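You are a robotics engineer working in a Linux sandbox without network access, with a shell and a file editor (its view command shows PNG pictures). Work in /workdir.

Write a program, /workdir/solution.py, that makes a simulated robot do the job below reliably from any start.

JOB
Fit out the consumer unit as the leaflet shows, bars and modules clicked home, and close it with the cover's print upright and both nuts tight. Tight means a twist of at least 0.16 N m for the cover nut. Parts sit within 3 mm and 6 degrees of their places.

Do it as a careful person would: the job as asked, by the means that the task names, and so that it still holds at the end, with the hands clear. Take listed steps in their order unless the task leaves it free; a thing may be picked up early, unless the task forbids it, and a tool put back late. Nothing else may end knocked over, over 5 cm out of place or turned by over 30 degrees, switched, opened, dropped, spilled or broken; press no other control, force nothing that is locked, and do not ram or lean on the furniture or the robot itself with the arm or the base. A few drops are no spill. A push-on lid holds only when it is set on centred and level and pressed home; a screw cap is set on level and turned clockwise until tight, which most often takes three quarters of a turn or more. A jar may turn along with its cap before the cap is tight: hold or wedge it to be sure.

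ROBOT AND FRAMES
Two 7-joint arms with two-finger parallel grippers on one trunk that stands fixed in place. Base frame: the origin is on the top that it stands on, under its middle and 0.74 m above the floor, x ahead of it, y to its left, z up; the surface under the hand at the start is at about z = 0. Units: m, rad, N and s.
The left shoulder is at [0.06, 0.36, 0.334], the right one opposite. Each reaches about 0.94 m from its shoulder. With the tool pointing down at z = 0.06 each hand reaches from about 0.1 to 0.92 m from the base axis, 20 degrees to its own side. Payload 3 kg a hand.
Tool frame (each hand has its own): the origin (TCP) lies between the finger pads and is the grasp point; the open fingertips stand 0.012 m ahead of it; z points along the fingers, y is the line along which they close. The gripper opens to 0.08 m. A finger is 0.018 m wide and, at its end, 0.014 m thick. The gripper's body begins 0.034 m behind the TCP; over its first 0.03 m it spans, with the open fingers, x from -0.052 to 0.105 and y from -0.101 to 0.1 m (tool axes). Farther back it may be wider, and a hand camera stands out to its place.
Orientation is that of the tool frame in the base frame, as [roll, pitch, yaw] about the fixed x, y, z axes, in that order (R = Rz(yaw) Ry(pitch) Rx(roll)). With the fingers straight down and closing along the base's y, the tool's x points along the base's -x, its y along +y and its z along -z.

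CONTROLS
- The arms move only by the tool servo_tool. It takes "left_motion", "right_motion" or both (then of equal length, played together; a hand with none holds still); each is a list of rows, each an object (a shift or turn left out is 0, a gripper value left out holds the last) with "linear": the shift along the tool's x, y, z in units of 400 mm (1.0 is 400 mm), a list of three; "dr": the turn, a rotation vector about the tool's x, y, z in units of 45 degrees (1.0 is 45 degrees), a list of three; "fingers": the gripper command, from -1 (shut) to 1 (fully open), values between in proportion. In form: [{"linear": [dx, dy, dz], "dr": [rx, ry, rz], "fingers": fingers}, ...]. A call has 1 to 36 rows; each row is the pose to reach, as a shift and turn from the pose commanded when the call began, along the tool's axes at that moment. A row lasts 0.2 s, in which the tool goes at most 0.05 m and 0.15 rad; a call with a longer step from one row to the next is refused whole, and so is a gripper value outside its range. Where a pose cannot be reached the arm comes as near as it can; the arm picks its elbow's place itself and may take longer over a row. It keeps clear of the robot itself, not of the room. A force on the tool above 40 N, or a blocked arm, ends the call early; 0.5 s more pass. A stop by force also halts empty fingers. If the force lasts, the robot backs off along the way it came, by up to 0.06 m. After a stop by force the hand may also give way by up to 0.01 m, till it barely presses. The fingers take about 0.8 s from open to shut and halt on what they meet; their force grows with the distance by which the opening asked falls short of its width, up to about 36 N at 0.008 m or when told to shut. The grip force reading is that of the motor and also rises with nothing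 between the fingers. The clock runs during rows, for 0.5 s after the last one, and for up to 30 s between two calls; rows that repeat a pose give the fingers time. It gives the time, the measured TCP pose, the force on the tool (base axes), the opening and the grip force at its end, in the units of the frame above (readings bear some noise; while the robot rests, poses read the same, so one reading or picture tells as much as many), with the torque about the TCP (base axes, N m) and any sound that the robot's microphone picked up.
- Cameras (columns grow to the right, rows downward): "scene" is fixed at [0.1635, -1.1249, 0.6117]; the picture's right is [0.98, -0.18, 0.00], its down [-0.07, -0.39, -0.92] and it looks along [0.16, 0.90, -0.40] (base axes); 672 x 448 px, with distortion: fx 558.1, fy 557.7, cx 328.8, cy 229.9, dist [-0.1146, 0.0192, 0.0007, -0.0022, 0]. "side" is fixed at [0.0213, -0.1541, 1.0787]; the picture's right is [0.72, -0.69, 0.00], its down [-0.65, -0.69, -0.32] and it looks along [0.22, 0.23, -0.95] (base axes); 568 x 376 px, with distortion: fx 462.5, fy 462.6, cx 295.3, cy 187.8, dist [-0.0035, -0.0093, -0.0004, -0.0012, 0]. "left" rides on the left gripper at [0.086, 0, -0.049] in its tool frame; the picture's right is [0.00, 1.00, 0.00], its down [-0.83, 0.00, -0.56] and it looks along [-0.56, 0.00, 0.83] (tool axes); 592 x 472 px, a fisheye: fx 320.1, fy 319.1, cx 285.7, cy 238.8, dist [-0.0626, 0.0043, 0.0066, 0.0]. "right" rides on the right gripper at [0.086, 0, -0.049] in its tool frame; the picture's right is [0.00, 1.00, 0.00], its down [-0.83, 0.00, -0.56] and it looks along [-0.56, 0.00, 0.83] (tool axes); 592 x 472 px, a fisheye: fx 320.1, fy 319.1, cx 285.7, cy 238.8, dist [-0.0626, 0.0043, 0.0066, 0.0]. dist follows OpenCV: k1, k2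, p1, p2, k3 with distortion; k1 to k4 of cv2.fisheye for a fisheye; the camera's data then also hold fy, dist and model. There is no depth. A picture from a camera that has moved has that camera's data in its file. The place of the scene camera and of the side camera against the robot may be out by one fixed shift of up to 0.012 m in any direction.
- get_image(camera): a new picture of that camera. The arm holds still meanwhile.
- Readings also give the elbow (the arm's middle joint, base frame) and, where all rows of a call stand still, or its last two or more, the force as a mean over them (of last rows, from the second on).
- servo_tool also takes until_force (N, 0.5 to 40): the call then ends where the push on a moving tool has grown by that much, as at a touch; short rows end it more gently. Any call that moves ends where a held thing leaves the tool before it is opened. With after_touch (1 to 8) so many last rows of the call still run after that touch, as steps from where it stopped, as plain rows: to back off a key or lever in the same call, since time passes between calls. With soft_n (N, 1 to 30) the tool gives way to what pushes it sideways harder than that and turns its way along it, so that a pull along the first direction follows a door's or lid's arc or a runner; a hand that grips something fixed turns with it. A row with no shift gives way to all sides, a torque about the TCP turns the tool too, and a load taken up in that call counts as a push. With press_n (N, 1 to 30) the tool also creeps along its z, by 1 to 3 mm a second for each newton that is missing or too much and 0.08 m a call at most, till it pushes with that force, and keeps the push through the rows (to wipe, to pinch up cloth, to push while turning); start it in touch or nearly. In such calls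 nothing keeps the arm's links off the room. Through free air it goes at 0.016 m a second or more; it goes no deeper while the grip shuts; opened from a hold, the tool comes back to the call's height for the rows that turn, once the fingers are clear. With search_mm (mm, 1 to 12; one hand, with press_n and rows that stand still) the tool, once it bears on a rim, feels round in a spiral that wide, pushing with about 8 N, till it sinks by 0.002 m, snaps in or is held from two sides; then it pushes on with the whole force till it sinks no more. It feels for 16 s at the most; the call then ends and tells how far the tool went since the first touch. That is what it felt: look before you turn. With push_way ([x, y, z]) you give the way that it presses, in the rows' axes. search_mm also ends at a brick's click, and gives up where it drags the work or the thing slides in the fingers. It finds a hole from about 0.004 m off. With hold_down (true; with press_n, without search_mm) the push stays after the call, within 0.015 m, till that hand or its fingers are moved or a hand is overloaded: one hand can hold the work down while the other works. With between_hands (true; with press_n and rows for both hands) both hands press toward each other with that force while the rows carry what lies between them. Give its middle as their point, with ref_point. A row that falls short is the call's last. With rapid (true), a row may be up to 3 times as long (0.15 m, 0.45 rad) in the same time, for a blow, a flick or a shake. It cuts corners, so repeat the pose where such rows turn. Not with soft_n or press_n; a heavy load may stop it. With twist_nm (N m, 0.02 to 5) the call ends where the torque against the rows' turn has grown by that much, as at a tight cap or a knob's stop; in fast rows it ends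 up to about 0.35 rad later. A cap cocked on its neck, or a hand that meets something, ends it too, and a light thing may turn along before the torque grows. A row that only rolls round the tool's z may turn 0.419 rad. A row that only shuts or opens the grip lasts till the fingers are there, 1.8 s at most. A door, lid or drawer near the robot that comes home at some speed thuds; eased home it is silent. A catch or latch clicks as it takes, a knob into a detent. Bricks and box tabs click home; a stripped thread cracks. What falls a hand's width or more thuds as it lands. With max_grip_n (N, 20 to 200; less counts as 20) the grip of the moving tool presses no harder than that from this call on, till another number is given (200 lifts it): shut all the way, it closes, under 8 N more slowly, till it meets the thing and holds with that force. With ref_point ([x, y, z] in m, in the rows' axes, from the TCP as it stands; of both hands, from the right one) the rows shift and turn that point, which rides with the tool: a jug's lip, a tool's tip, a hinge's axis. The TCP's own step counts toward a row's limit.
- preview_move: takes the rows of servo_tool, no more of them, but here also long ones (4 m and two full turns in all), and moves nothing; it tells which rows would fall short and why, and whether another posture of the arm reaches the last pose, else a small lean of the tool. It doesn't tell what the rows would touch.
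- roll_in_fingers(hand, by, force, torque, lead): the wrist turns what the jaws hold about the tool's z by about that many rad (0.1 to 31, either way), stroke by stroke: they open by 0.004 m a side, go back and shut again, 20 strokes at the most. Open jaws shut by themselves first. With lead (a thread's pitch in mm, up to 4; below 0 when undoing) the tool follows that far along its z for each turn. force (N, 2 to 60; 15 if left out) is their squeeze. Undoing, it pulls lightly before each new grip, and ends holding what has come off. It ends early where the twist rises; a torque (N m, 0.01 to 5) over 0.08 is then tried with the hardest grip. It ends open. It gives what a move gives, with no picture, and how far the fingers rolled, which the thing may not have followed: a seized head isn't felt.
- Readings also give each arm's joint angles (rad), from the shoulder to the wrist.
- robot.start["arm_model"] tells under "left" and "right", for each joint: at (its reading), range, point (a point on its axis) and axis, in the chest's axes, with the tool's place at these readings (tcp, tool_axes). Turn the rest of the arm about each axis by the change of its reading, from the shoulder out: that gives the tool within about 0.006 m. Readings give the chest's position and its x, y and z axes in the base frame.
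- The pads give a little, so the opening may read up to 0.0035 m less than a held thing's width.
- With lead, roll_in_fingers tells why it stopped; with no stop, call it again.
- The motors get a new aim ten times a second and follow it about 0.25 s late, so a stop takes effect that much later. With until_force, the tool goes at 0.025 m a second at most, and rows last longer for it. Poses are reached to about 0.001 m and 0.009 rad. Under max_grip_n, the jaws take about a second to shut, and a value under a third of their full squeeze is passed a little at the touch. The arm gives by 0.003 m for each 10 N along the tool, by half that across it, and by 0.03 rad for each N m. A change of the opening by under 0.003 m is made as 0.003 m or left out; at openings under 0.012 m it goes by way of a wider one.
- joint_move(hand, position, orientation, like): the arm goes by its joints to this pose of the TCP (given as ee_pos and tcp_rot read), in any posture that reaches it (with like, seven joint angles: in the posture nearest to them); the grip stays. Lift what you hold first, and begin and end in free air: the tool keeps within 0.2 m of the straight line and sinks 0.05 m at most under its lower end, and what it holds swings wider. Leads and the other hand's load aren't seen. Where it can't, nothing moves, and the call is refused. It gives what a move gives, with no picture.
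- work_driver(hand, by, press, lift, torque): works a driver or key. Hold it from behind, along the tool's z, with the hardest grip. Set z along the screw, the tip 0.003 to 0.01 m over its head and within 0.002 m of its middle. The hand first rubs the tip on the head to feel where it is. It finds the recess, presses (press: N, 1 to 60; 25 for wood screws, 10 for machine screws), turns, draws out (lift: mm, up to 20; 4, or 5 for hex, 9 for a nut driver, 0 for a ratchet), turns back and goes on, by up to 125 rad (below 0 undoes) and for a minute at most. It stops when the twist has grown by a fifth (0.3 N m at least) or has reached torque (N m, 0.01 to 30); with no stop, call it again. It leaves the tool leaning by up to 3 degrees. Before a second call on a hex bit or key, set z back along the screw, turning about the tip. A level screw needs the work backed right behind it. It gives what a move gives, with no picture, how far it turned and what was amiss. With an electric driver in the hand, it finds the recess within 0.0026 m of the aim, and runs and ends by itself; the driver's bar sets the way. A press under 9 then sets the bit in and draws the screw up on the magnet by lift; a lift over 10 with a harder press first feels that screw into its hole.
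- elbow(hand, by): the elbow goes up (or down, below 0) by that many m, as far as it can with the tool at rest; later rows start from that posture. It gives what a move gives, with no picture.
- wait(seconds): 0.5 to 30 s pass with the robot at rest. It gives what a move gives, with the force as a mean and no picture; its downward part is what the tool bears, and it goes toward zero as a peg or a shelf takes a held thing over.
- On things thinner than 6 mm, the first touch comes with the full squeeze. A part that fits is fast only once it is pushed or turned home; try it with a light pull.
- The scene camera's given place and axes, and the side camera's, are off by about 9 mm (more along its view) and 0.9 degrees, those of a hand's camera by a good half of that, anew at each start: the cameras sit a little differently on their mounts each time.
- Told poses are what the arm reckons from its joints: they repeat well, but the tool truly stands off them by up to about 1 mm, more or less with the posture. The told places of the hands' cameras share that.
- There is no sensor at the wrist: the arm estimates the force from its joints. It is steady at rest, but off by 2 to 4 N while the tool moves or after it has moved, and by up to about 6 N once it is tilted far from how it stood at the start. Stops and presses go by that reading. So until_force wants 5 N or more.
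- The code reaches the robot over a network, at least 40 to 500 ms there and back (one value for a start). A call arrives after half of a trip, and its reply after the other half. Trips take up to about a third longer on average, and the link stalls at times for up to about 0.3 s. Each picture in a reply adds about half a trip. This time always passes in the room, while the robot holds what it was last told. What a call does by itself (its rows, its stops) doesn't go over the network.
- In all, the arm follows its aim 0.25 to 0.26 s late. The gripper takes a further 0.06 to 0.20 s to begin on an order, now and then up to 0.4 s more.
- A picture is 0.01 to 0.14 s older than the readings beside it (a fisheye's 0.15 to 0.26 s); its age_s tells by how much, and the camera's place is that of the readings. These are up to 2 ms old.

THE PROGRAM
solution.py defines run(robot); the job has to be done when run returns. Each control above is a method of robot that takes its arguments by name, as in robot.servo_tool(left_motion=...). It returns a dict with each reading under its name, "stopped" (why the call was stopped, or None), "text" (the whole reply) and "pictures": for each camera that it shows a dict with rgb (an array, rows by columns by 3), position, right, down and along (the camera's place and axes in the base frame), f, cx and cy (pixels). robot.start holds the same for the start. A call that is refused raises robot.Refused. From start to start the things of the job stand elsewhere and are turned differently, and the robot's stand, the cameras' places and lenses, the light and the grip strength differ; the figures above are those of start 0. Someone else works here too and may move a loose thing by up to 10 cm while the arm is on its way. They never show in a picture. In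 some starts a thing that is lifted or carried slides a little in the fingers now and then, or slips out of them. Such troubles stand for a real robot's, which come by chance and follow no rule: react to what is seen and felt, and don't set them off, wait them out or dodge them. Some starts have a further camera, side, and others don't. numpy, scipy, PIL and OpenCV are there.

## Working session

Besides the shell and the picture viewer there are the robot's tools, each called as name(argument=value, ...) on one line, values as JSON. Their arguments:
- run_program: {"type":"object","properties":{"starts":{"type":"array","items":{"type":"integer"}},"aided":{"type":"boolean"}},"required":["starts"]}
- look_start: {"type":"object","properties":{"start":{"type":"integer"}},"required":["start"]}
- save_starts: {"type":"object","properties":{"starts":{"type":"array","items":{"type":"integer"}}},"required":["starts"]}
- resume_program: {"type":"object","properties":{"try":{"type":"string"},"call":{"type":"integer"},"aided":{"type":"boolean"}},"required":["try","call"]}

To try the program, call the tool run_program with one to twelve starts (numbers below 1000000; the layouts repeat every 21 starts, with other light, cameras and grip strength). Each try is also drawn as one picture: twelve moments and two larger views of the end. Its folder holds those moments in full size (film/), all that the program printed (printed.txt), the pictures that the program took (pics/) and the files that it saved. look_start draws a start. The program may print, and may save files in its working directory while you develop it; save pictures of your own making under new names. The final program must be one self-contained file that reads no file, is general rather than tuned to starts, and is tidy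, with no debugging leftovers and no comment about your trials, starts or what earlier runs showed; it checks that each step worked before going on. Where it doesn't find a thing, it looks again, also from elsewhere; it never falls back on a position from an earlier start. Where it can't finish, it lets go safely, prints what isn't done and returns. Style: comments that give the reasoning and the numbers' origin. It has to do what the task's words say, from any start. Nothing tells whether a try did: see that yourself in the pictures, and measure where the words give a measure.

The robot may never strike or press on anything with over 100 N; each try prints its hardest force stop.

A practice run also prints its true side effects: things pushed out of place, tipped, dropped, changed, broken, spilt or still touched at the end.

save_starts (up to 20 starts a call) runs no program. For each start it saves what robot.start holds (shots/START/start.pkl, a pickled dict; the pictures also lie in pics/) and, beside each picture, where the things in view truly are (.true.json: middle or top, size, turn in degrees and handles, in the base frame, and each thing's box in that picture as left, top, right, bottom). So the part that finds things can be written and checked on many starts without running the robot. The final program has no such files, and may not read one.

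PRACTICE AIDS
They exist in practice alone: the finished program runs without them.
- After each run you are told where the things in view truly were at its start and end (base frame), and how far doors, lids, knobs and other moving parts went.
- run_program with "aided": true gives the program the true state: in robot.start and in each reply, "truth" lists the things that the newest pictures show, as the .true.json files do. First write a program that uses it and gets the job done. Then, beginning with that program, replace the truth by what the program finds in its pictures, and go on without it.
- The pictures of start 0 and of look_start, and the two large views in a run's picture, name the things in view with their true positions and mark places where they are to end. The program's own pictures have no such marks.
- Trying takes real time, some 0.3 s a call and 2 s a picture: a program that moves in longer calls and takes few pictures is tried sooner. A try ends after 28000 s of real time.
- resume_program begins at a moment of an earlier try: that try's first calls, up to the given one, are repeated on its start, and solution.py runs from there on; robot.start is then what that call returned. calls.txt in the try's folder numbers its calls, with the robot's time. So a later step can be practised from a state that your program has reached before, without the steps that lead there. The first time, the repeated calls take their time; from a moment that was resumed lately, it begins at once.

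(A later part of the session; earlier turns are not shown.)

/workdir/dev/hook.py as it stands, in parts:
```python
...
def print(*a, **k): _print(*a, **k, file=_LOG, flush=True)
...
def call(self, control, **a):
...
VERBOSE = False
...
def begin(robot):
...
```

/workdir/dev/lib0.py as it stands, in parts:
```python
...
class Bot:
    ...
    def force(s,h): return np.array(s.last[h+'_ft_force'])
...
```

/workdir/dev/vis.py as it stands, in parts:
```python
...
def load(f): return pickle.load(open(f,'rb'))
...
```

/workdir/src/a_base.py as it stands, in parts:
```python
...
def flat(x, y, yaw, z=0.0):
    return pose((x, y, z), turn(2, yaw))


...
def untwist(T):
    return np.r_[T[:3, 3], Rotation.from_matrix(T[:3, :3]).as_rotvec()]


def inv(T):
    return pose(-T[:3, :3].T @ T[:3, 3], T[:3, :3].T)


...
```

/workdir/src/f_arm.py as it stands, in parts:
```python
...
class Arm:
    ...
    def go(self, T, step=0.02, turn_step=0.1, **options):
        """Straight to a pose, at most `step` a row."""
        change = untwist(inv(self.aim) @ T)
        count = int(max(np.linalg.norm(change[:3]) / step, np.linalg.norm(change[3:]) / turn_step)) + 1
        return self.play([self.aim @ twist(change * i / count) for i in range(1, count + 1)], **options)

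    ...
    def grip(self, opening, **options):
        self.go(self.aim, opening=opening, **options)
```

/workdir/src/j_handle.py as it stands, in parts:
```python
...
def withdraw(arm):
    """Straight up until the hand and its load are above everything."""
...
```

```bash
cd /workdir; cat src/k_seat.py src/l_close.py src/y_run.py dev/hook.py dev/m2.py dev/m3.py dev/mk.sh; cat dev/rv.py dev/vis.py
```

```text
# ---------------------------------------------------------------- setting parts in

def at(x, y, z):
    return pose(np.array([x, y, z]) * MM)


def press(arm):
    """Push down from a touch until it clicks. The arm gives 3 to 5 mm for each 10 N and stops by itself at 40 N."""
    arm.cell.heard = ''
    arm.go(arm.tool)
    idle = arm.force
    for _ in range(14):
        # A pressing arm also bends sideways; its aim follows, or friction would take up the push.
        push = arm.force - idle
        step = -2 * MM if push[2] < 20 else -1.2 * MM
        if arm.go(moved(arm.aim, np.r_[0.15 * MM * push[:2], step]), step=0.003) or arm.cell.heard or push[2] > 30:
            break
    return bool(arm.cell.heard)


def line_up(arm, place, entry, lead=np.eye(4)):
    """Bring the load to 5 mm above its guides, which start `entry` above its place. Returns that place as seen from there."""
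    cell = arm.cell
    place = inv(cell.unit) @ carry(arm, twins(arm.load.kind, cell.unit @ place))
    T = observe(arm) @ lead @ place @ inv(arm.held)
    if not arm.reaches([raised(T, entry + 0.02), raised(T, -0.008)]):
        raise Trouble(f'the {arm.side} arm cannot get down to the place of the {arm.load.kind}')
    arm.move(pose((*T[:2, 3], arm.aim[2, 3]), T[:3, :3]))
    arm.move(raised(T, entry + 0.025), step=0.015)
    arm.move(raised(T, entry + 0.005), step=0.005, until_force=TOUCH + 4)
    return observe(arm) @ place


def home_in(arm, T, points):
    """Bring some points of the load to where they are at the tool pose T, to within 0.3 mm sideways.

    The joints stick, so the tool stops up to 1 mm beside its aim, but much alike each time it comes down from above.
    """
    aim = T
    for _ in range(6):
        arm.move(raised(aim, 0.006), step=0.005)
        arm.move(aim, step=0.002)
        miss = apply(arm.tool @ arm.held, points) - apply(T @ arm.held, points)
        debug(f'home {np.abs(miss[:, :2]).max() * 1000:.2f}', inv(T) @ arm.tool)
        if np.abs(miss[:, :2]).max() < 0.3 * MM:
            break
        aim = aim @ twist(0.7 * untwist(inv(arm.tool) @ T))


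def feel_down(arm, goal, entry, sunk, tries):
    """Lower the load to within `sunk` of its goal. If it lands on a rim, try again beside that, by `tries` in mm."""
    for dx, dy in tries:
        T = moved(goal, arm.cell.unit[:3, :3] @ (dx * MM, dy * MM, 0)) @ inv(arm.held)
        arm.move(raised(T, entry + 0.002), step=0.004)
        arm.go(raised(T, -0.001), step=0.002, until_force=TOUCH - 2)
        check_load(arm)
        debug(f'touch {dx} {dy}', inv(goal) @ arm.tool @ arm.held)
        if arm.tool[2, 3] - T[2, 3] < sunk:
            return
        arm.move(pose((*arm.aim[:2, 3], T[2, 3] + entry + 0.002), T[:3, :3]), step=0.004)
    raise Trouble(f'the {arm.load.kind} does not go in')


ROUND = [(0, 0), (0, 0.8), (0, -0.8), (1.2, 0), (-1.2, 0), (1.2, 1.2), (-1.2, -1.2), (1.2, -1.2), (-1.2, 1.2)]


def click_home(arm, goal, place):
    thing = arm.load
    clicked = press(arm)
    debug(f'pressed {clicked}', inv(goal) @ arm.tool @ arm.held)
    if not clicked:
        raise Trouble(f'the {thing.kind} does not click')
    let_go(arm, arm.width + RELEASE + MM)
    thing.T, thing.seated = arm.cell.unit @ place, True


def fit_bar(arm, place):
    goal = line_up(arm, place, 0.003)
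    feel_down(arm, goal, 0.003, 0.0025, ROUND)
    click_home(arm, goal, place)


def fit_module(arm, place):
    """Down beside the row, then along the rail until it lies against its neighbour, which gives its exact place."""
    goal = line_up(arm, place, 0.0055, at(4, 0, 0))
    feel_down(arm, goal, 0.0055, 0.004, [(2.5, dy) for dy in (0, 0.8, -0.8, 1.6, -1.6)])
    left = -arm.cell.unit[:3, 0]
    arm.go(raised(arm.tool, 0.7 * MM))
    arm.go(moved(arm.aim, 4.5 * MM * left), step=0.0007, until_force=TOUCH - 2)
    debug('beside', inv(goal) @ arm.tool @ arm.held)
    click_home(arm, goal, place)


def placed(arm, thing, place):
    """Whether a picture shows a thing in its place, to within 2 mm."""
    cell, view = arm.cell, arm.look()
    thing.T = cell.unit @ place
    goal = locate_unit(cell, view) @ place
    T, support = fit([view], thing.shape, goal, cell.scene(without=thing), [0.002] * 3 + [0.02] * 3, (4, 3, 2, 1.5))
    debug(f'placed {support:.2f}', inv(goal) @ T)
    return support > 0.7 and np.linalg.norm((T - goal)[:3, 3]) < 2 * MM


def fit_inlet(arm, place):
    """An inlet slides down over the wall by its own weight; nothing clicks."""
    thing, goal = arm.load, line_up(arm, place, 0.024)
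    feel_down(arm, goal, 0.024, 0.012, ROUND)
    let_go(arm, arm.width + 8 * MM)
    thing.seated = placed(arm, thing, place)
    if not thing.seated:
        raise Trouble('the inlet is not down in its notch')


# ---------------------------------------------------------------- comb, cover and nuts

COMB_SEAT = at(0, SLOT_Y, RAIL_SEAT + SHOULDER - TOOTH)


def fit_comb(arm, hover):
    cell, comb = arm.cell, arm.load
    hover = inv(cell.unit) @ carry(arm, twins('comb', cell.unit @ hover))
    above = arm.aim
    arm.move(moved(above, -0.095 * cell.unit[:3, 1]))
    observe(arm)
    arm.move(above)
    arm.move(raised(cell.unit @ hover @ inv(arm.held), 0.012), step=0.015)
    goal = locate_unit(cell, arm.look()) @ hover
    end = np.sign(inv(arm.held)[0, 3])
    far = at(-54 * end, 0, 0)
    T = goal @ at(0.5 * end, 0, 0) @ far @ pose(R=turn(1, -end * DIP * DEG)) @ inv(far) @ inv(arm.held)
    tips = apply(inv(goal) @ T, [(-0.009, 0, 0.012), (0.009, 0, 0.012)])[:, 2].min() + hover[2, 3]
    T = raised(T, (RAIL_SEAT + NOSE + 1) * MM - tips)
    arm.settle(raised(T, 0.009))
    arm.look()
    arm.go(raised(arm.aim, -0.009), step=0.0015, until_force=TOUCH - 2)
    debug('down', inv(T) @ arm.tool)
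    arm.look()
    arm.grip(0.013)
    arm.load = None
    arm.look()
    withdraw(arm)
    print(placed(arm, comb, COMB_SEAT))
    comb.seated = True
    arm.grip(0.06)
    ways = [(access(arm, P, 0.06, cell.solids(without=comb), np.zeros((1, 4)), 0, True), P)
            for P in (cell.unit @ COMB_SEAT @ pose((0, 0.003, 0.033), downward(yaw * DEG)) for yaw in (90, -90))]
    way, P = min((w for w in ways if w[0]), key=lambda w: w[0][0])
    arm.travel(way[1])
    P = locate_unit(cell, arm.look()) @ inv(cell.unit) @ P
    arm.move(raised(P, 0.025), step=0.015)
    arm.go(raised(P, -0.002), step=0.002, until_force=TOUCH - 2)
    debug('touch', inv(P) @ arm.tool)
    print(press(arm))
    debug('pressed', inv(P) @ arm.tool)
    arm.go(arm.tool)
    withdraw(arm)
    print(placed(arm, comb, COMB_SEAT))


def fit_cover(arm, place):
    cell, cover = arm.cell, arm.load
    goal = line_up(arm, place, 0.016)
    for _ in range(2):
        arm.settle(raised(goal @ inv(arm.held), 0.016))
        goal = observe(arm) @ place
    T = goal @ inv(arm.held)
    arm.settle(raised(T, 0.015))
    arm.go(raised(arm.aim, -0.017), step=0.0015, until_force=TOUCH - 2)
    debug('down', inv(goal) @ arm.tool @ arm.held)
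    observe(arm)
    let_go(arm, 0.024)
    print(placed(arm, cover, place))
    cover.seated = True


def fit_nut(arm, place):
    cell, nut = arm.cell, arm.load
    goal = line_up(arm, place, 0.014)
    T = goal @ inv(arm.held)
    home_in(arm, raised(T, 0.011), np.zeros((1, 3)))
    arm.go(raised(arm.aim, -0.01), step=0.001, until_force=TOUCH - 2)
    debug('down', inv(goal) @ arm.tool @ arm.held)
    arm.look()
    for i in range(3):
        r = cell.call('roll_in_fingers', hand=arm.side, by=6.28, lead=0.8, torque=0.2)
        arm.aim = arm.tool
        print(r['text'].split('clock')[0][:600]); debug('rolled', inv(T) @ arm.tool)
        arm.look()
    arm.load, nut.seated, nut.T = None, True, cell.unit @ place
    withdraw(arm)


# ---------------------------------------------------------------- the job

STEPS = ([('neutral', fit_bar, at(-POCKET_X, POCKET_Y, POCKET_SEAT)), ('earth', fit_bar, at(POCKET_X, POCKET_Y, POCKET_SEAT))]
         + [('inlet', fit_inlet, at(side * NOTCH_X, WALL_Y, NOTCH_SEAT)) for side in (-1, 1)]
         + [(colour, fit_module, at(x, 0, RAIL_SEAT)) for colour, x in ROW]
         + [('comb', fit_comb, raised(COMB_SEAT, 0.021)), ('cover', fit_cover, at(0, 0, WALL_TOP))]
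         + [('nut', fit_nut, at(side * STUD_X, 0, WALL_TOP + COVER_TOP)) for side in (1, -1)])


def recover(cell):
    """After a trouble: note what has slipped away, and get the hands up."""
    for arm in cell.arms:
        cell.call('wait', seconds=0.5)
        arm.aim = arm.tool
        if arm.load is not None and arm.opening < arm.width - 4 * MM:
            arm.load.T = arm.tool
            cell.lose(arm.load)
            arm.load = None
        withdraw(arm)


def do_step(cell, kind, method, place):
    for _ in range(6):
        try:
            if cell.last_seen or not any(t.kind == kind and not t.seated for t in cell.things):
                find_again(cell)
            arm = next((arm for arm in cell.arms if arm.load is not None), None)
            return method(arm or fetch(cell, kind, cell.unit @ place), place)
        except Trouble as trouble:
            print(f'{kind}: {trouble}')
            recover(cell)
    raise Trouble(f'the {kind} could not be fitted')


# ================================================================ development aids
import pickle, time, base64, zlib
np.set_printoptions(precision=4, suppress=True, linewidth=200)
_LOG = open('log.txt', 'w'); _print = print
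def print(*a, **k): _print(*a, **k, file=_LOG, flush=True)
_N = {'call': 0, 'view': 0, 'clock': 0}
_look, _call = Arm.look, Cell.call
def _fmt(T): return f'{(T[:3,3]*1000).round(1)} yaw {yaw_of(T)/DEG:.1f} tilt {np.arccos(min(1,abs(T[2,2])))/DEG:.1f}'
def debug(text, T=None): print('   '+text, '' if T is None else ' '.join(f'{v:.1f}' if i<3 else f'{v:.0f}' for i,v in enumerate(untwist(T)*1000)))
def call(self, control, **a):
    try: r = _call(self, control, **a)
    except Trouble as t: print('   !!', str(t)[:260]); raise
    _N['call'] += 1; _N['clock'] = r['clock']
    side = a.get('hand') or ('left' if 'left_motion' in a else 'right' if 'right_motion' in a else None)
    if side and ((VERBOSE and (control != 'joint_move' or VERBOSE > 1) and (VERBOSE > 1 or abs(getattr(self, side).force).max() > 5)) or r['stopped'] or r.get('heard')):
        arm = getattr(self, side)
        st = r['stopped'] or ''; st = 'touch' if 'changed by as much' in st else st.split('): ')[-1][:70]
        print(f"   [{r['clock']:.0f}] {control[:5]} {side[0]}", *(arm.tool[:3,3]*1000).round(1), 'F', *arm.force.round().astype(int), f'w{arm.opening*1000:.1f}', r.get('heard') or '', st)
    return r
def look(self):
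    self.cell.call('wait', seconds=0.5)
    r = self.cell.robot.get_image(camera=self.side); p = r['pictures'][self.side]
    v = View(p, self.tool, self.opening, self.mount, self.white); v.n = _N['view']; _N['view'] += 1
    q = {k: x for k, x in p.items() if k != 'rgb'}
    cv2.imwrite(f'v{v.n:03d}.png', p['rgb'][..., ::-1])
    c = self.cell
    pickle.dump(dict(pic=q, tool=self.tool, opening=self.opening, mount=self.mount, white=self.white, side=self.side, unit=c.unit, q=self.q, truth=r.get('truth'),
                     things=[(t.kind, t.T, t.seated) for t in c.things], load=self.load and (self.load.kind, self.held)), open(f'v{v.n:03d}.pkl', 'wb'))
    if VERBOSE: print(f'   v{v.n}', end='')
    return v
Arm.look, Cell.call = look, call
VERBOSE = False
class Counted:
    def __init__(self, robot): self._r = robot; self.start = robot.start; self.Refused = robot.Refused; self.n = 0
    def __getattr__(self, k):
        f = getattr(self._r, k)
        def g(**a):
            r = f(**a); self.n += 1
            return r
        return g
def checkpoint(cell, name):
    st = dict(n=cell.robot.n, unit=cell.unit, table=cell.table, things=[{k: v for k, v in vars(t).items() if k != 'shape'} for t in cell.things], view=_N['view'],
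              start={k: v for k, v in cell.robot.start.items() if k not in ('pictures', 'truth', 'text')},
              arms={a.side: dict({k: v for k, v in vars(a).items() if k not in ('cell', 'chain', 'load')}, load=None if a.load is None else cell.things.index(a.load)) for a in cell.arms})
    pickle.dump(st, open(f'ck_{name}.pkl', 'wb')); print(f'== checkpoint {name} after call {cell.robot.n} clock {_N["clock"]:.0f} cpu {time.process_time():.0f}')
def begin(robot):
    robot = Counted(robot)
    if not STATE: return Cell(robot)
    st = pickle.loads(zlib.decompress(base64.b64decode(STATE))); robot.start = st['start']; robot.n = st['n']; _N['view'] = st['view']
    cell = Cell(robot); cell.unit, cell.table = st['unit'], st['table']
    for d in st['things']:
        t = Thing(d['kind'], d['T']); vars(t).update(d); cell.things.append(t)
    for a in cell.arms:
        vars(a).update(st['arms'][a.side]); a.load = None if a.load is None else cell.things[a.load]
    return cell
STATE = ''
FIRST, LAST = 9, 99
def run(robot):
    global VERBOSE
    cell = begin(robot)
    try:
        if not STATE:
            survey(cell); checkpoint(cell, 'survey')
        VERBOSE = True
        for i, step in list(enumerate(STEPS))[FIRST:LAST]:
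            print('STEP', i, step[0])
            do_step(cell, *step)
            checkpoint(cell, i)
    except Trouble as t:
        _print('gave up', t)
def run(robot):
    global VERBOSE
    cell = begin(robot); VERBOSE = 2; a = cell.right
    P = (cell.unit @ at(134, 0, 106))[:3, 3]; R = downward(-150 * DEG)
    a.move(pose(P, R), step=0.005)
    def roll(**k):
        r = cell.call('roll_in_fingers', hand='right', **k); a.aim = a.tool
        print({x: r[x] for x in r if x not in ('text', 'pictures', 'truth') and not x.startswith(('left', 'right', 'chest'))}, [l for l in r['text'].split('\n') if not l.startswith(('left_', 'right_', 'chest', 'truth'))], _fmt(a.tool))
    roll(by=0.8, lead=1)
    a.move(pose(P, R)); roll(by=2.5, lead=1)
    a.move(pose(P - [0, 0, 0.001], R)); roll(by=31, lead=1, torque=0.25); a.look()
    a.move(pose(a.tool[:3, 3], R)); print('idle', a.torque)
    a.grip(SHUT); T0 = a.aim
    for ang in (0, 0.01, 0.02, 0.03, 0.04, 0.05, 0.06):
        a.go(T0 @ flat(0, 0, ang)); print(ang, untwist(inv(T0) @ a.tool)[5].round(4), a.torque, cell.heard)
        if abs(a.torque[2]) > 0.4: break
    a.grip(0.03); print('idle', a.torque); withdraw(a)
#!/bin/bash
# mk.sh main.py [checkpoint.pkl]
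cd /workdir; cat src/[a-y]_*.py dev/hook.py "$1" > solution.py
if [ -n "$2" ]; then python3 -c "
import sys,base64,zlib,pickle
b=open('$2','rb').read(); print('resume at call',pickle.loads(b)['n'],file=sys.stderr); print('STATE =',repr(base64.b64encode(zlib.compress(b)).decode()))" >> solution.py; fi
python3 -m py_compile solution.py
exec(open("/workdir/dev/vis.py").read())
def RV(run,n,cal=None):
    d=load(f'{run}/v{n:03d}.pkl'); p=dict(d['pic'],rgb=cv2.imread(f'{run}/v{n:03d}.png')[...,::-1])
    m,w=cal[d['side']] if cal else (d['mount'],d['white'])
    v=View(p,d['tool'],d['opening'],m,w); v.d=d; return v
def R(k): return sorted(glob.glob(f'/workdir/runs/{k:03d}_*'))[0]
class FakeRobot:
    start=load('/workdir/shots/0/start.pkl')
def fake_cell(unit):
    c=Cell(FakeRobot()); c.unit=unit; return c
LAY=load('/workdir/dev/lay.pkl')
SURV={0:'runs/010_start0',**{s:f'runs/011_start{s}' for s in (1,3,4,5,6,7,8,9,10,12,17)}}
def survey_views(s):
    cal=load(SURV[s]+'/cal.pkl'); return cal['unit'],[RV(SURV[s],n,cal) for n in list(range(6,12))+list(range(17,23))]
import sys,pickle,glob,time; sys.path.insert(0,'/workdir/dev')
import os
for f in sorted(glob.glob('/workdir/src/[a-y]_*.py')): exec(compile(open(f).read(),f,'exec'))
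from sheet import sheet
def debug(*a): pass
def _fmt(T): return ''
np.set_printoptions(precision=4,suppress=True,linewidth=200)
def load(f): return pickle.load(open(f,'rb'))
def overlay(v,shape,T,others=[],S=3,crop=True,pad=25,px=None):
    e=Edges(v,shape,T,others); off,tr=e.offsets(T,2) if len(e.points) else ([],[])
    uv=v.project(apply(T,e.points)) if len(e.points) else v.project(T[None,:3,3])
    lo=np.maximum(uv.min(0)-pad,0).astype(int) if crop else np.zeros(2,int); hi=np.minimum(uv.max(0)+pad,[592,472]).astype(int) if crop else np.array([592,472])
    if px: S=px/max(hi-lo)
    im=cv2.resize(v.rgb[lo[1]:hi[1],lo[0]:hi[0],::-1].astype(np.uint8),None,fx=S,fy=S,interpolation=cv2.INTER_CUBIC)
    for p,o,t in zip(uv,off,tr):
        c=(0,255,0) if t>0.3 and abs(o)<0.6 else (0,200,255) if t>0.3 else (255,0,255)
        cv2.circle(im,tuple((((p-lo+0.5)*S-0.5)*16).astype(int)),20,c,-1,cv2.LINE_AA,4)
    return im
def render(v,scene,k=2):
    u,w=np.meshgrid(np.arange(0,592,k),np.arange(0,472,k)); px=np.c_[u.ravel(),w.ravel()].astype(float)
    d,p,c=trace(scene+[v.hand,(TABLE,np.eye(4))],v,v.rays(px))
    return p.reshape(u.shape),c.reshape(u.shape+(3,)),v.image[::k,::k]
NAMES={'inlet':'inlet','comb':'comb','cover':'cover','neutral':'neutral','earth':'earth','stair':'orange'}
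def kind_of(n):
    for k,v in NAMES.items():
        if k in n: return v
    return n.split()[0]
def truth_parts(L): return [(kind_of(t['name']),flat(*t['centre'][:2],t['yaw']*DEG,0.005 if 'comb' in t['name'] else 0)) for t in L]
```

```bash
cd /workdir; nproc; free -g | head -2; ls runs | tail -6; tail -22 runs/027_*/calls.txt | cut -c1-200; tail -32 runs/027_*/log.txt | cut -c1-260; ls runs/026_*/*.pkl | grep ck_
```

```text
2
               total        used        free      shared  buff/cache   available
Mem:               3           0           3           0           0           3
023_start1
023_start4
024_start1
025_start1
026_start1
027_start1
803 1208.1 s wait
804 1208.2 s get_image
805 1209.5 s servo_tool
806 1211.5 s servo_tool
807 1217.5 s roll_in_fingers
808 1219.9 s servo_tool
809 1235.5 s roll_in_fingers
810 1236.9 s servo_tool
811 1297.4 s roll_in_fingers
812 1298.5 s wait
813 1298.5 s get_image
814 1302.0 s servo_tool
815 1303.2 s servo_tool
816 1304.0 s servo_tool
817 1304.8 s servo_tool
818 1305.6 s servo_tool
819 1306.4 s servo_tool
820 1307.2 s servo_tool
821 1308.0 s servo_tool
822 1308.7 s servo_tool
823 1309.7 s servo_tool
824 1310.9 s servo_tool
   [1212] servo r 359.8 -84.1 105.8 F 0 0 0 w30.9  
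   [1218] roll_ r 359.2 -83.0 105.8 F 0 0 0 w30.9  
{'stopped': None, 'clock': 1217.5, 'head pan, tilt': [0.11, 1.131], 'fingers rolled': 0.803, 'strokes': 1} ['clock: 1217.5', 'head pan, tilt: [0.11, 1.131]', 'fingers rolled: 0.803', 'strokes: 1'] [359.2 -83.  105.8] yaw 164.0 tilt 0.5
   [1220] servo r 359.3 -84.0 105.8 F 0 -2 0 w30.9  
   [1236] roll_ r 359.6 -83.1 105.2 F 0 0 0 w31.3  
{'stopped': None, 'clock': 1235.5, 'head pan, tilt': [0.11, 1.131], 'fingers rolled': 2.496, 'strokes': 2} ['clock: 1235.5', 'head pan, tilt: [0.11, 1.131]', 'fingers rolled: 2.496', 'strokes: 2'] [359.6 -83.1 105.2] yaw -172.1 tilt 0.3
   [1237] servo r 359.0 -83.9 105.2 F 0 0 0 w31.3  
   [1297] roll_ r 359.3 -82.8 101.4 F 0 0 -1 w31.3  
{'stopped': None, 'clock': 1297.4, 'head pan, tilt': [0.11, 1.131], 'fingers rolled': 17.104, 'strokes': 6} ['clock: 1297.4', 'head pan, tilt: [0.11, 1.131]', 'fingers rolled: 17.104', 'strokes: 6'] [359.3 -82.8 101.4] yaw 130.0 tilt 0.2
   v99   [1302] servo r 359.5 -82.6 100.9 F -1 0 1 w31.3  
idle [-0.06 -0.15  0.02]
   [1303] servo r 359.8 -83.1 101.0 F 0 -3 2 w18.7  
   [1304] servo r 359.8 -83.1 101.0 F 0 -3 2 w18.7  
0 -0.005 [-0.1  -0.19  0.09] 
   [1305] servo r 359.8 -83.1 101.0 F 0 -4 2 w18.7  
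0.01 0.0 [-0.11 -0.18  0.12] 
   [1306] servo r 359.8 -83.0 101.0 F 0 -4 2 w18.7  
0.02 0.007 [-0.01 -0.13  0.21] 
   [1306] servo r 359.8 -83.0 101.0 F 0 -4 2 w18.7  
0.03 0.021 [-0.01 -0.01  0.2 ] 
   [1307] servo r 359.8 -83.0 101.1 F 1 -4 2 w18.7  
0.04 0.028 [-0.06 -0.05  0.24] 
   [1308] servo r 360.1 -83.1 101.2 F 0 -3 2 w18.7  
0.05 0.042 [-0.16 -0.17  0.19] 
   [1309] servo r 360.1 -83.1 101.2 F 0 -4 2 w18.7  
0.06 0.047 [-0.11 -0.2   0.17] 
   [1310] servo r 360.0 -82.0 101.2 F 0 0 1 w29.6  
idle [-0.05 -0.02 -0.04]
   [1311] servo r 359.4 -82.6 130.8 F -1 -1 0 w29.6  
runs/026_start1/ck_17.pkl
```

```bash
cd /workdir; cat > dev/m3.py <<'E'
def run(robot):
    global VERBOSE
    cell = begin(robot); VERBOSE = 0; a = cell.right
    cell.call('wait', seconds=0.5); a.aim = a.tool; T0 = a.aim
    for ang in np.r_[np.arange(0, 0.3, 0.03), np.arange(0.3, 1.6, 0.1)]:
        a.go(T0 @ flat(0, 0, ang)); print(f'{ang:.2f}', untwist(inv(T0) @ a.tool)[5].round(3), a.torque, a.force.round(), cell.heard)
        if abs(a.torque[2]) > 1.5: break
    a.grip(0.03); print('idle', a.torque); withdraw(a)
E
dev/mk.sh dev/m3.py runs/026_start1/ck_17.pkl
```

```text
resume at call 805
```

resume_program(try="027_start1", call=821, aided=true)

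```text
start 1: the program ran to its end; ended at 1331 s after 26 calls; force stops 0; side effects: none; picture: runs/028_start1/film.png
truly, at the start (base frame, m): cable inlet middle [0.179, 0.039, 0.012], turned -79.0 degrees; cable inlet middle [0.204, -0.055, 0.012], turned -119.0 degrees; comb busbar middle [0.485, -0.22, 0.015], turned -90.0 degrees; consumer unit cover middle [0.379, 0.387, 0.028], turned -88.0 degrees; neutral bar middle [0.17, 0.242, 0.011], turned -56.0 degrees; earth bar middle [0.221, 0.338, 0.011], turned -115.0 degrees; red main switch middle [0.393, -0.284, 0.037], turned -80.0 degrees; yellow trip switch middle [0.396, -0.162, 0.037], turned -87.0 degrees; purple marked breaker middle [0.22, -0.301, 0.037], turned -81.0 degrees; blue marked breaker middle [0.184, -0.128, 0.037], turned -83.0 degrees; blue marked breaker middle [0.239, -0.354, 0.037], turned -84.0 degrees; black marked breaker middle [0.183, -0.242, 0.037], turned -92.0 degrees; green marked breaker middle [0.364, -0.444, 0.037], turned -91.0 degrees; green marked breaker middle [0.297, -0.143, 0.037], turned -117.0 degrees; stair timer module middle [0.385, -0.207, 0.035], turned -93.0 degrees; blank module middle [0.368, -0.344, 0.033], turned -98.0 degrees
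truly, at the end (base frame, m): cable inlet middle [0.272, -0.01, 0.033], turned -90.0 degrees; cable inlet middle [0.272, 0.11, 0.033], turned 89.0 degrees; consumer unit cover middle [0.36, 0.049, 0.073], turned -90.0 degrees; red main switch middle [0.36, 0.149, 0.059], turned -90.0 degrees; yellow trip switch middle [0.36, 0.113, 0.059], turned -90.0 degrees; purple marked breaker middle [0.36, 0.086, 0.059], turned -90.0 degrees; blue marked breaker middle [0.36, 0.068, 0.059], turned -90.0 degrees; blue marked breaker middle [0.36, 0.05, 0.059], turned -90.0 degrees; black marked breaker middle [0.36, 0.032, 0.059], turned -90.0 degrees; green marked breaker middle [0.36, -0.004, 0.059], turned -90.0 degrees; green marked breaker middle [0.36, 0.014, 0.059], turned -90.0 degrees; stair timer module middle [0.36, -0.022, 0.057], turned -90.0 degrees; blank module middle [0.36, -0.04, 0.055], turned -90.0 degrees; blank module middle [0.36, -0.058, 0.055], turned -90.0 degrees; cover nut middle [0.584, -0.307, 0.009], turned -66.0 degrees; cover nut middle [0.36, -0.083, 0.092], turned -62.0 degrees
```

```bash
cd /workdir; cat runs/028_*/log.txt | cut -c1-160
```

```text
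0.00 0.0 [-0.2  -0.23  0.1 ] [ 0. -3.  2.] 
0.03 0.023 [-0.01 -0.05  0.23] [-0. -4.  2.] 
0.06 0.051 [-0.02 -0.14  0.27] [ 0. -4.  2.] 
0.09 0.082 [-0.13 -0.3   0.24] [ 1. -4.  1.] 
0.12 0.114 [ 0.05 -0.19  0.28] [ 4. -5. -1.] 
0.15 0.143 [ 0.19 -0.14  0.19] [ 1. -6.  1.] 
0.18 0.172 [-0.05 -0.2   0.25] [ 2. -6.  1.] 
0.21 0.2 [-0.2  -0.23  0.28] [ 3. -4.  0.] 
0.24 0.227 [ 0.16 -0.04  0.23] [ 1. -5.  1.] 
0.27 0.259 [ 0.05 -0.11  0.17] [ 0. -4. -0.] 
0.30 0.29 [-0.17 -0.11  0.22] [ 0. -4.  0.] 
0.40 0.391 [-0.02 -0.18  0.26] [ 0. -4.  1.] 
0.50 0.49 [ 0.   -0.02  0.22] [ 1. -5.  1.] 
0.60 0.599 [-0.1   0.04  0.08] [ 0. -1.  1.] 
0.70 0.693 [ 0.04 -0.14  0.1 ] [-3. -2.  1.] 
0.80 0.792 [-0.19  0.01  0.29] [ 1. -2.  1.] 
0.90 0.89 [-0.13 -0.02  0.42] [-0. -1.  1.] 
1.00 0.992 [-0.04 -0.05  0.25] [-0.  0.  0.] 
1.10 1.101 [-0.13 -0.03  0.06] [-1. -2.  2.] 
1.20 1.199 [-0.14 -0.05  0.07] [-0.  0.  1.] 
1.30 1.295 [-0.2  -0.08  0.04] [-1. -1.  2.] 
1.40 1.391 [ 0.13 -0.29  0.25] [-1. -0.  1.] 
1.50 1.498 [0.02 0.07 0.13] [-0. -1.  1.] 
idle [ 0.08 -0.08 -0.02]
```

```bash
cd /workdir; python3 -c "
import pickle,glob
d=pickle.load(open('runs/027_start1/v099.pkl','rb'))
for t in d['truth']:
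    if 'nut' in t['name'] or 'stud' in t['name']: print(t)
d=pickle.load(open('runs/022_start2/v080.pkl','rb'))
for t in d['truth']:
    if 'green' in t['name'] or 'blank' in t['name']: print(t)
"; grep -n "roll_in\|grip_force" -r dev/*.py | head -3; cat runs/027_start1/printed.txt | tail -3
```

```text
{'name': 'cover nut', 'centre': [0.584, -0.307, 0.009], 'size': [0.02, 0.02, 0.018], 'yaw': -66.0, 'tilt': 0, 'foot_top_z': [0.0, 0.018]}
{'name': 'cover nut', 'centre': [0.36, -0.083, 0.092], 'size': [0.02, 0.02, 0.018], 'yaw': -45.0, 'tilt': 0, 'foot_top_z': [0.083, 0.101]}
{'name': 'green marked breaker', 'centre': [0.411, -0.412, 0.023], 'size': [0.018, 0.082, 0.073], 'yaw': -87.0, 'tilt': 65, 'foot_top_z': [0.0, 0.046]}
{'name': 'green marked breaker', 'centre': [0.36, -0.036, 0.059], 'size': [0.018, 0.082, 0.073], 'yaw': -90.0, 'tilt': 0, 'foot_top_z': [0.022, 0.095]}
{'name': 'blank module', 'centre': [0.404, -0.454, 0.009], 'size': [0.018, 0.082, 0.066], 'yaw': -120.0, 'tilt': 90, 'foot_top_z': [0.0, 0.018]}
dev/lib0.py:41:        print(tag,h,'t',L['clock'],'p',p,'rot',np.array(L[h+'_tcp_rot']),'F',L[h+'_ft_force'],'T',L[h+'_ft_torque'],'w',L[h+'_gripper_width'],'g',L[h+'_grip_force'],'q',L[h+'_joint angles'])
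```

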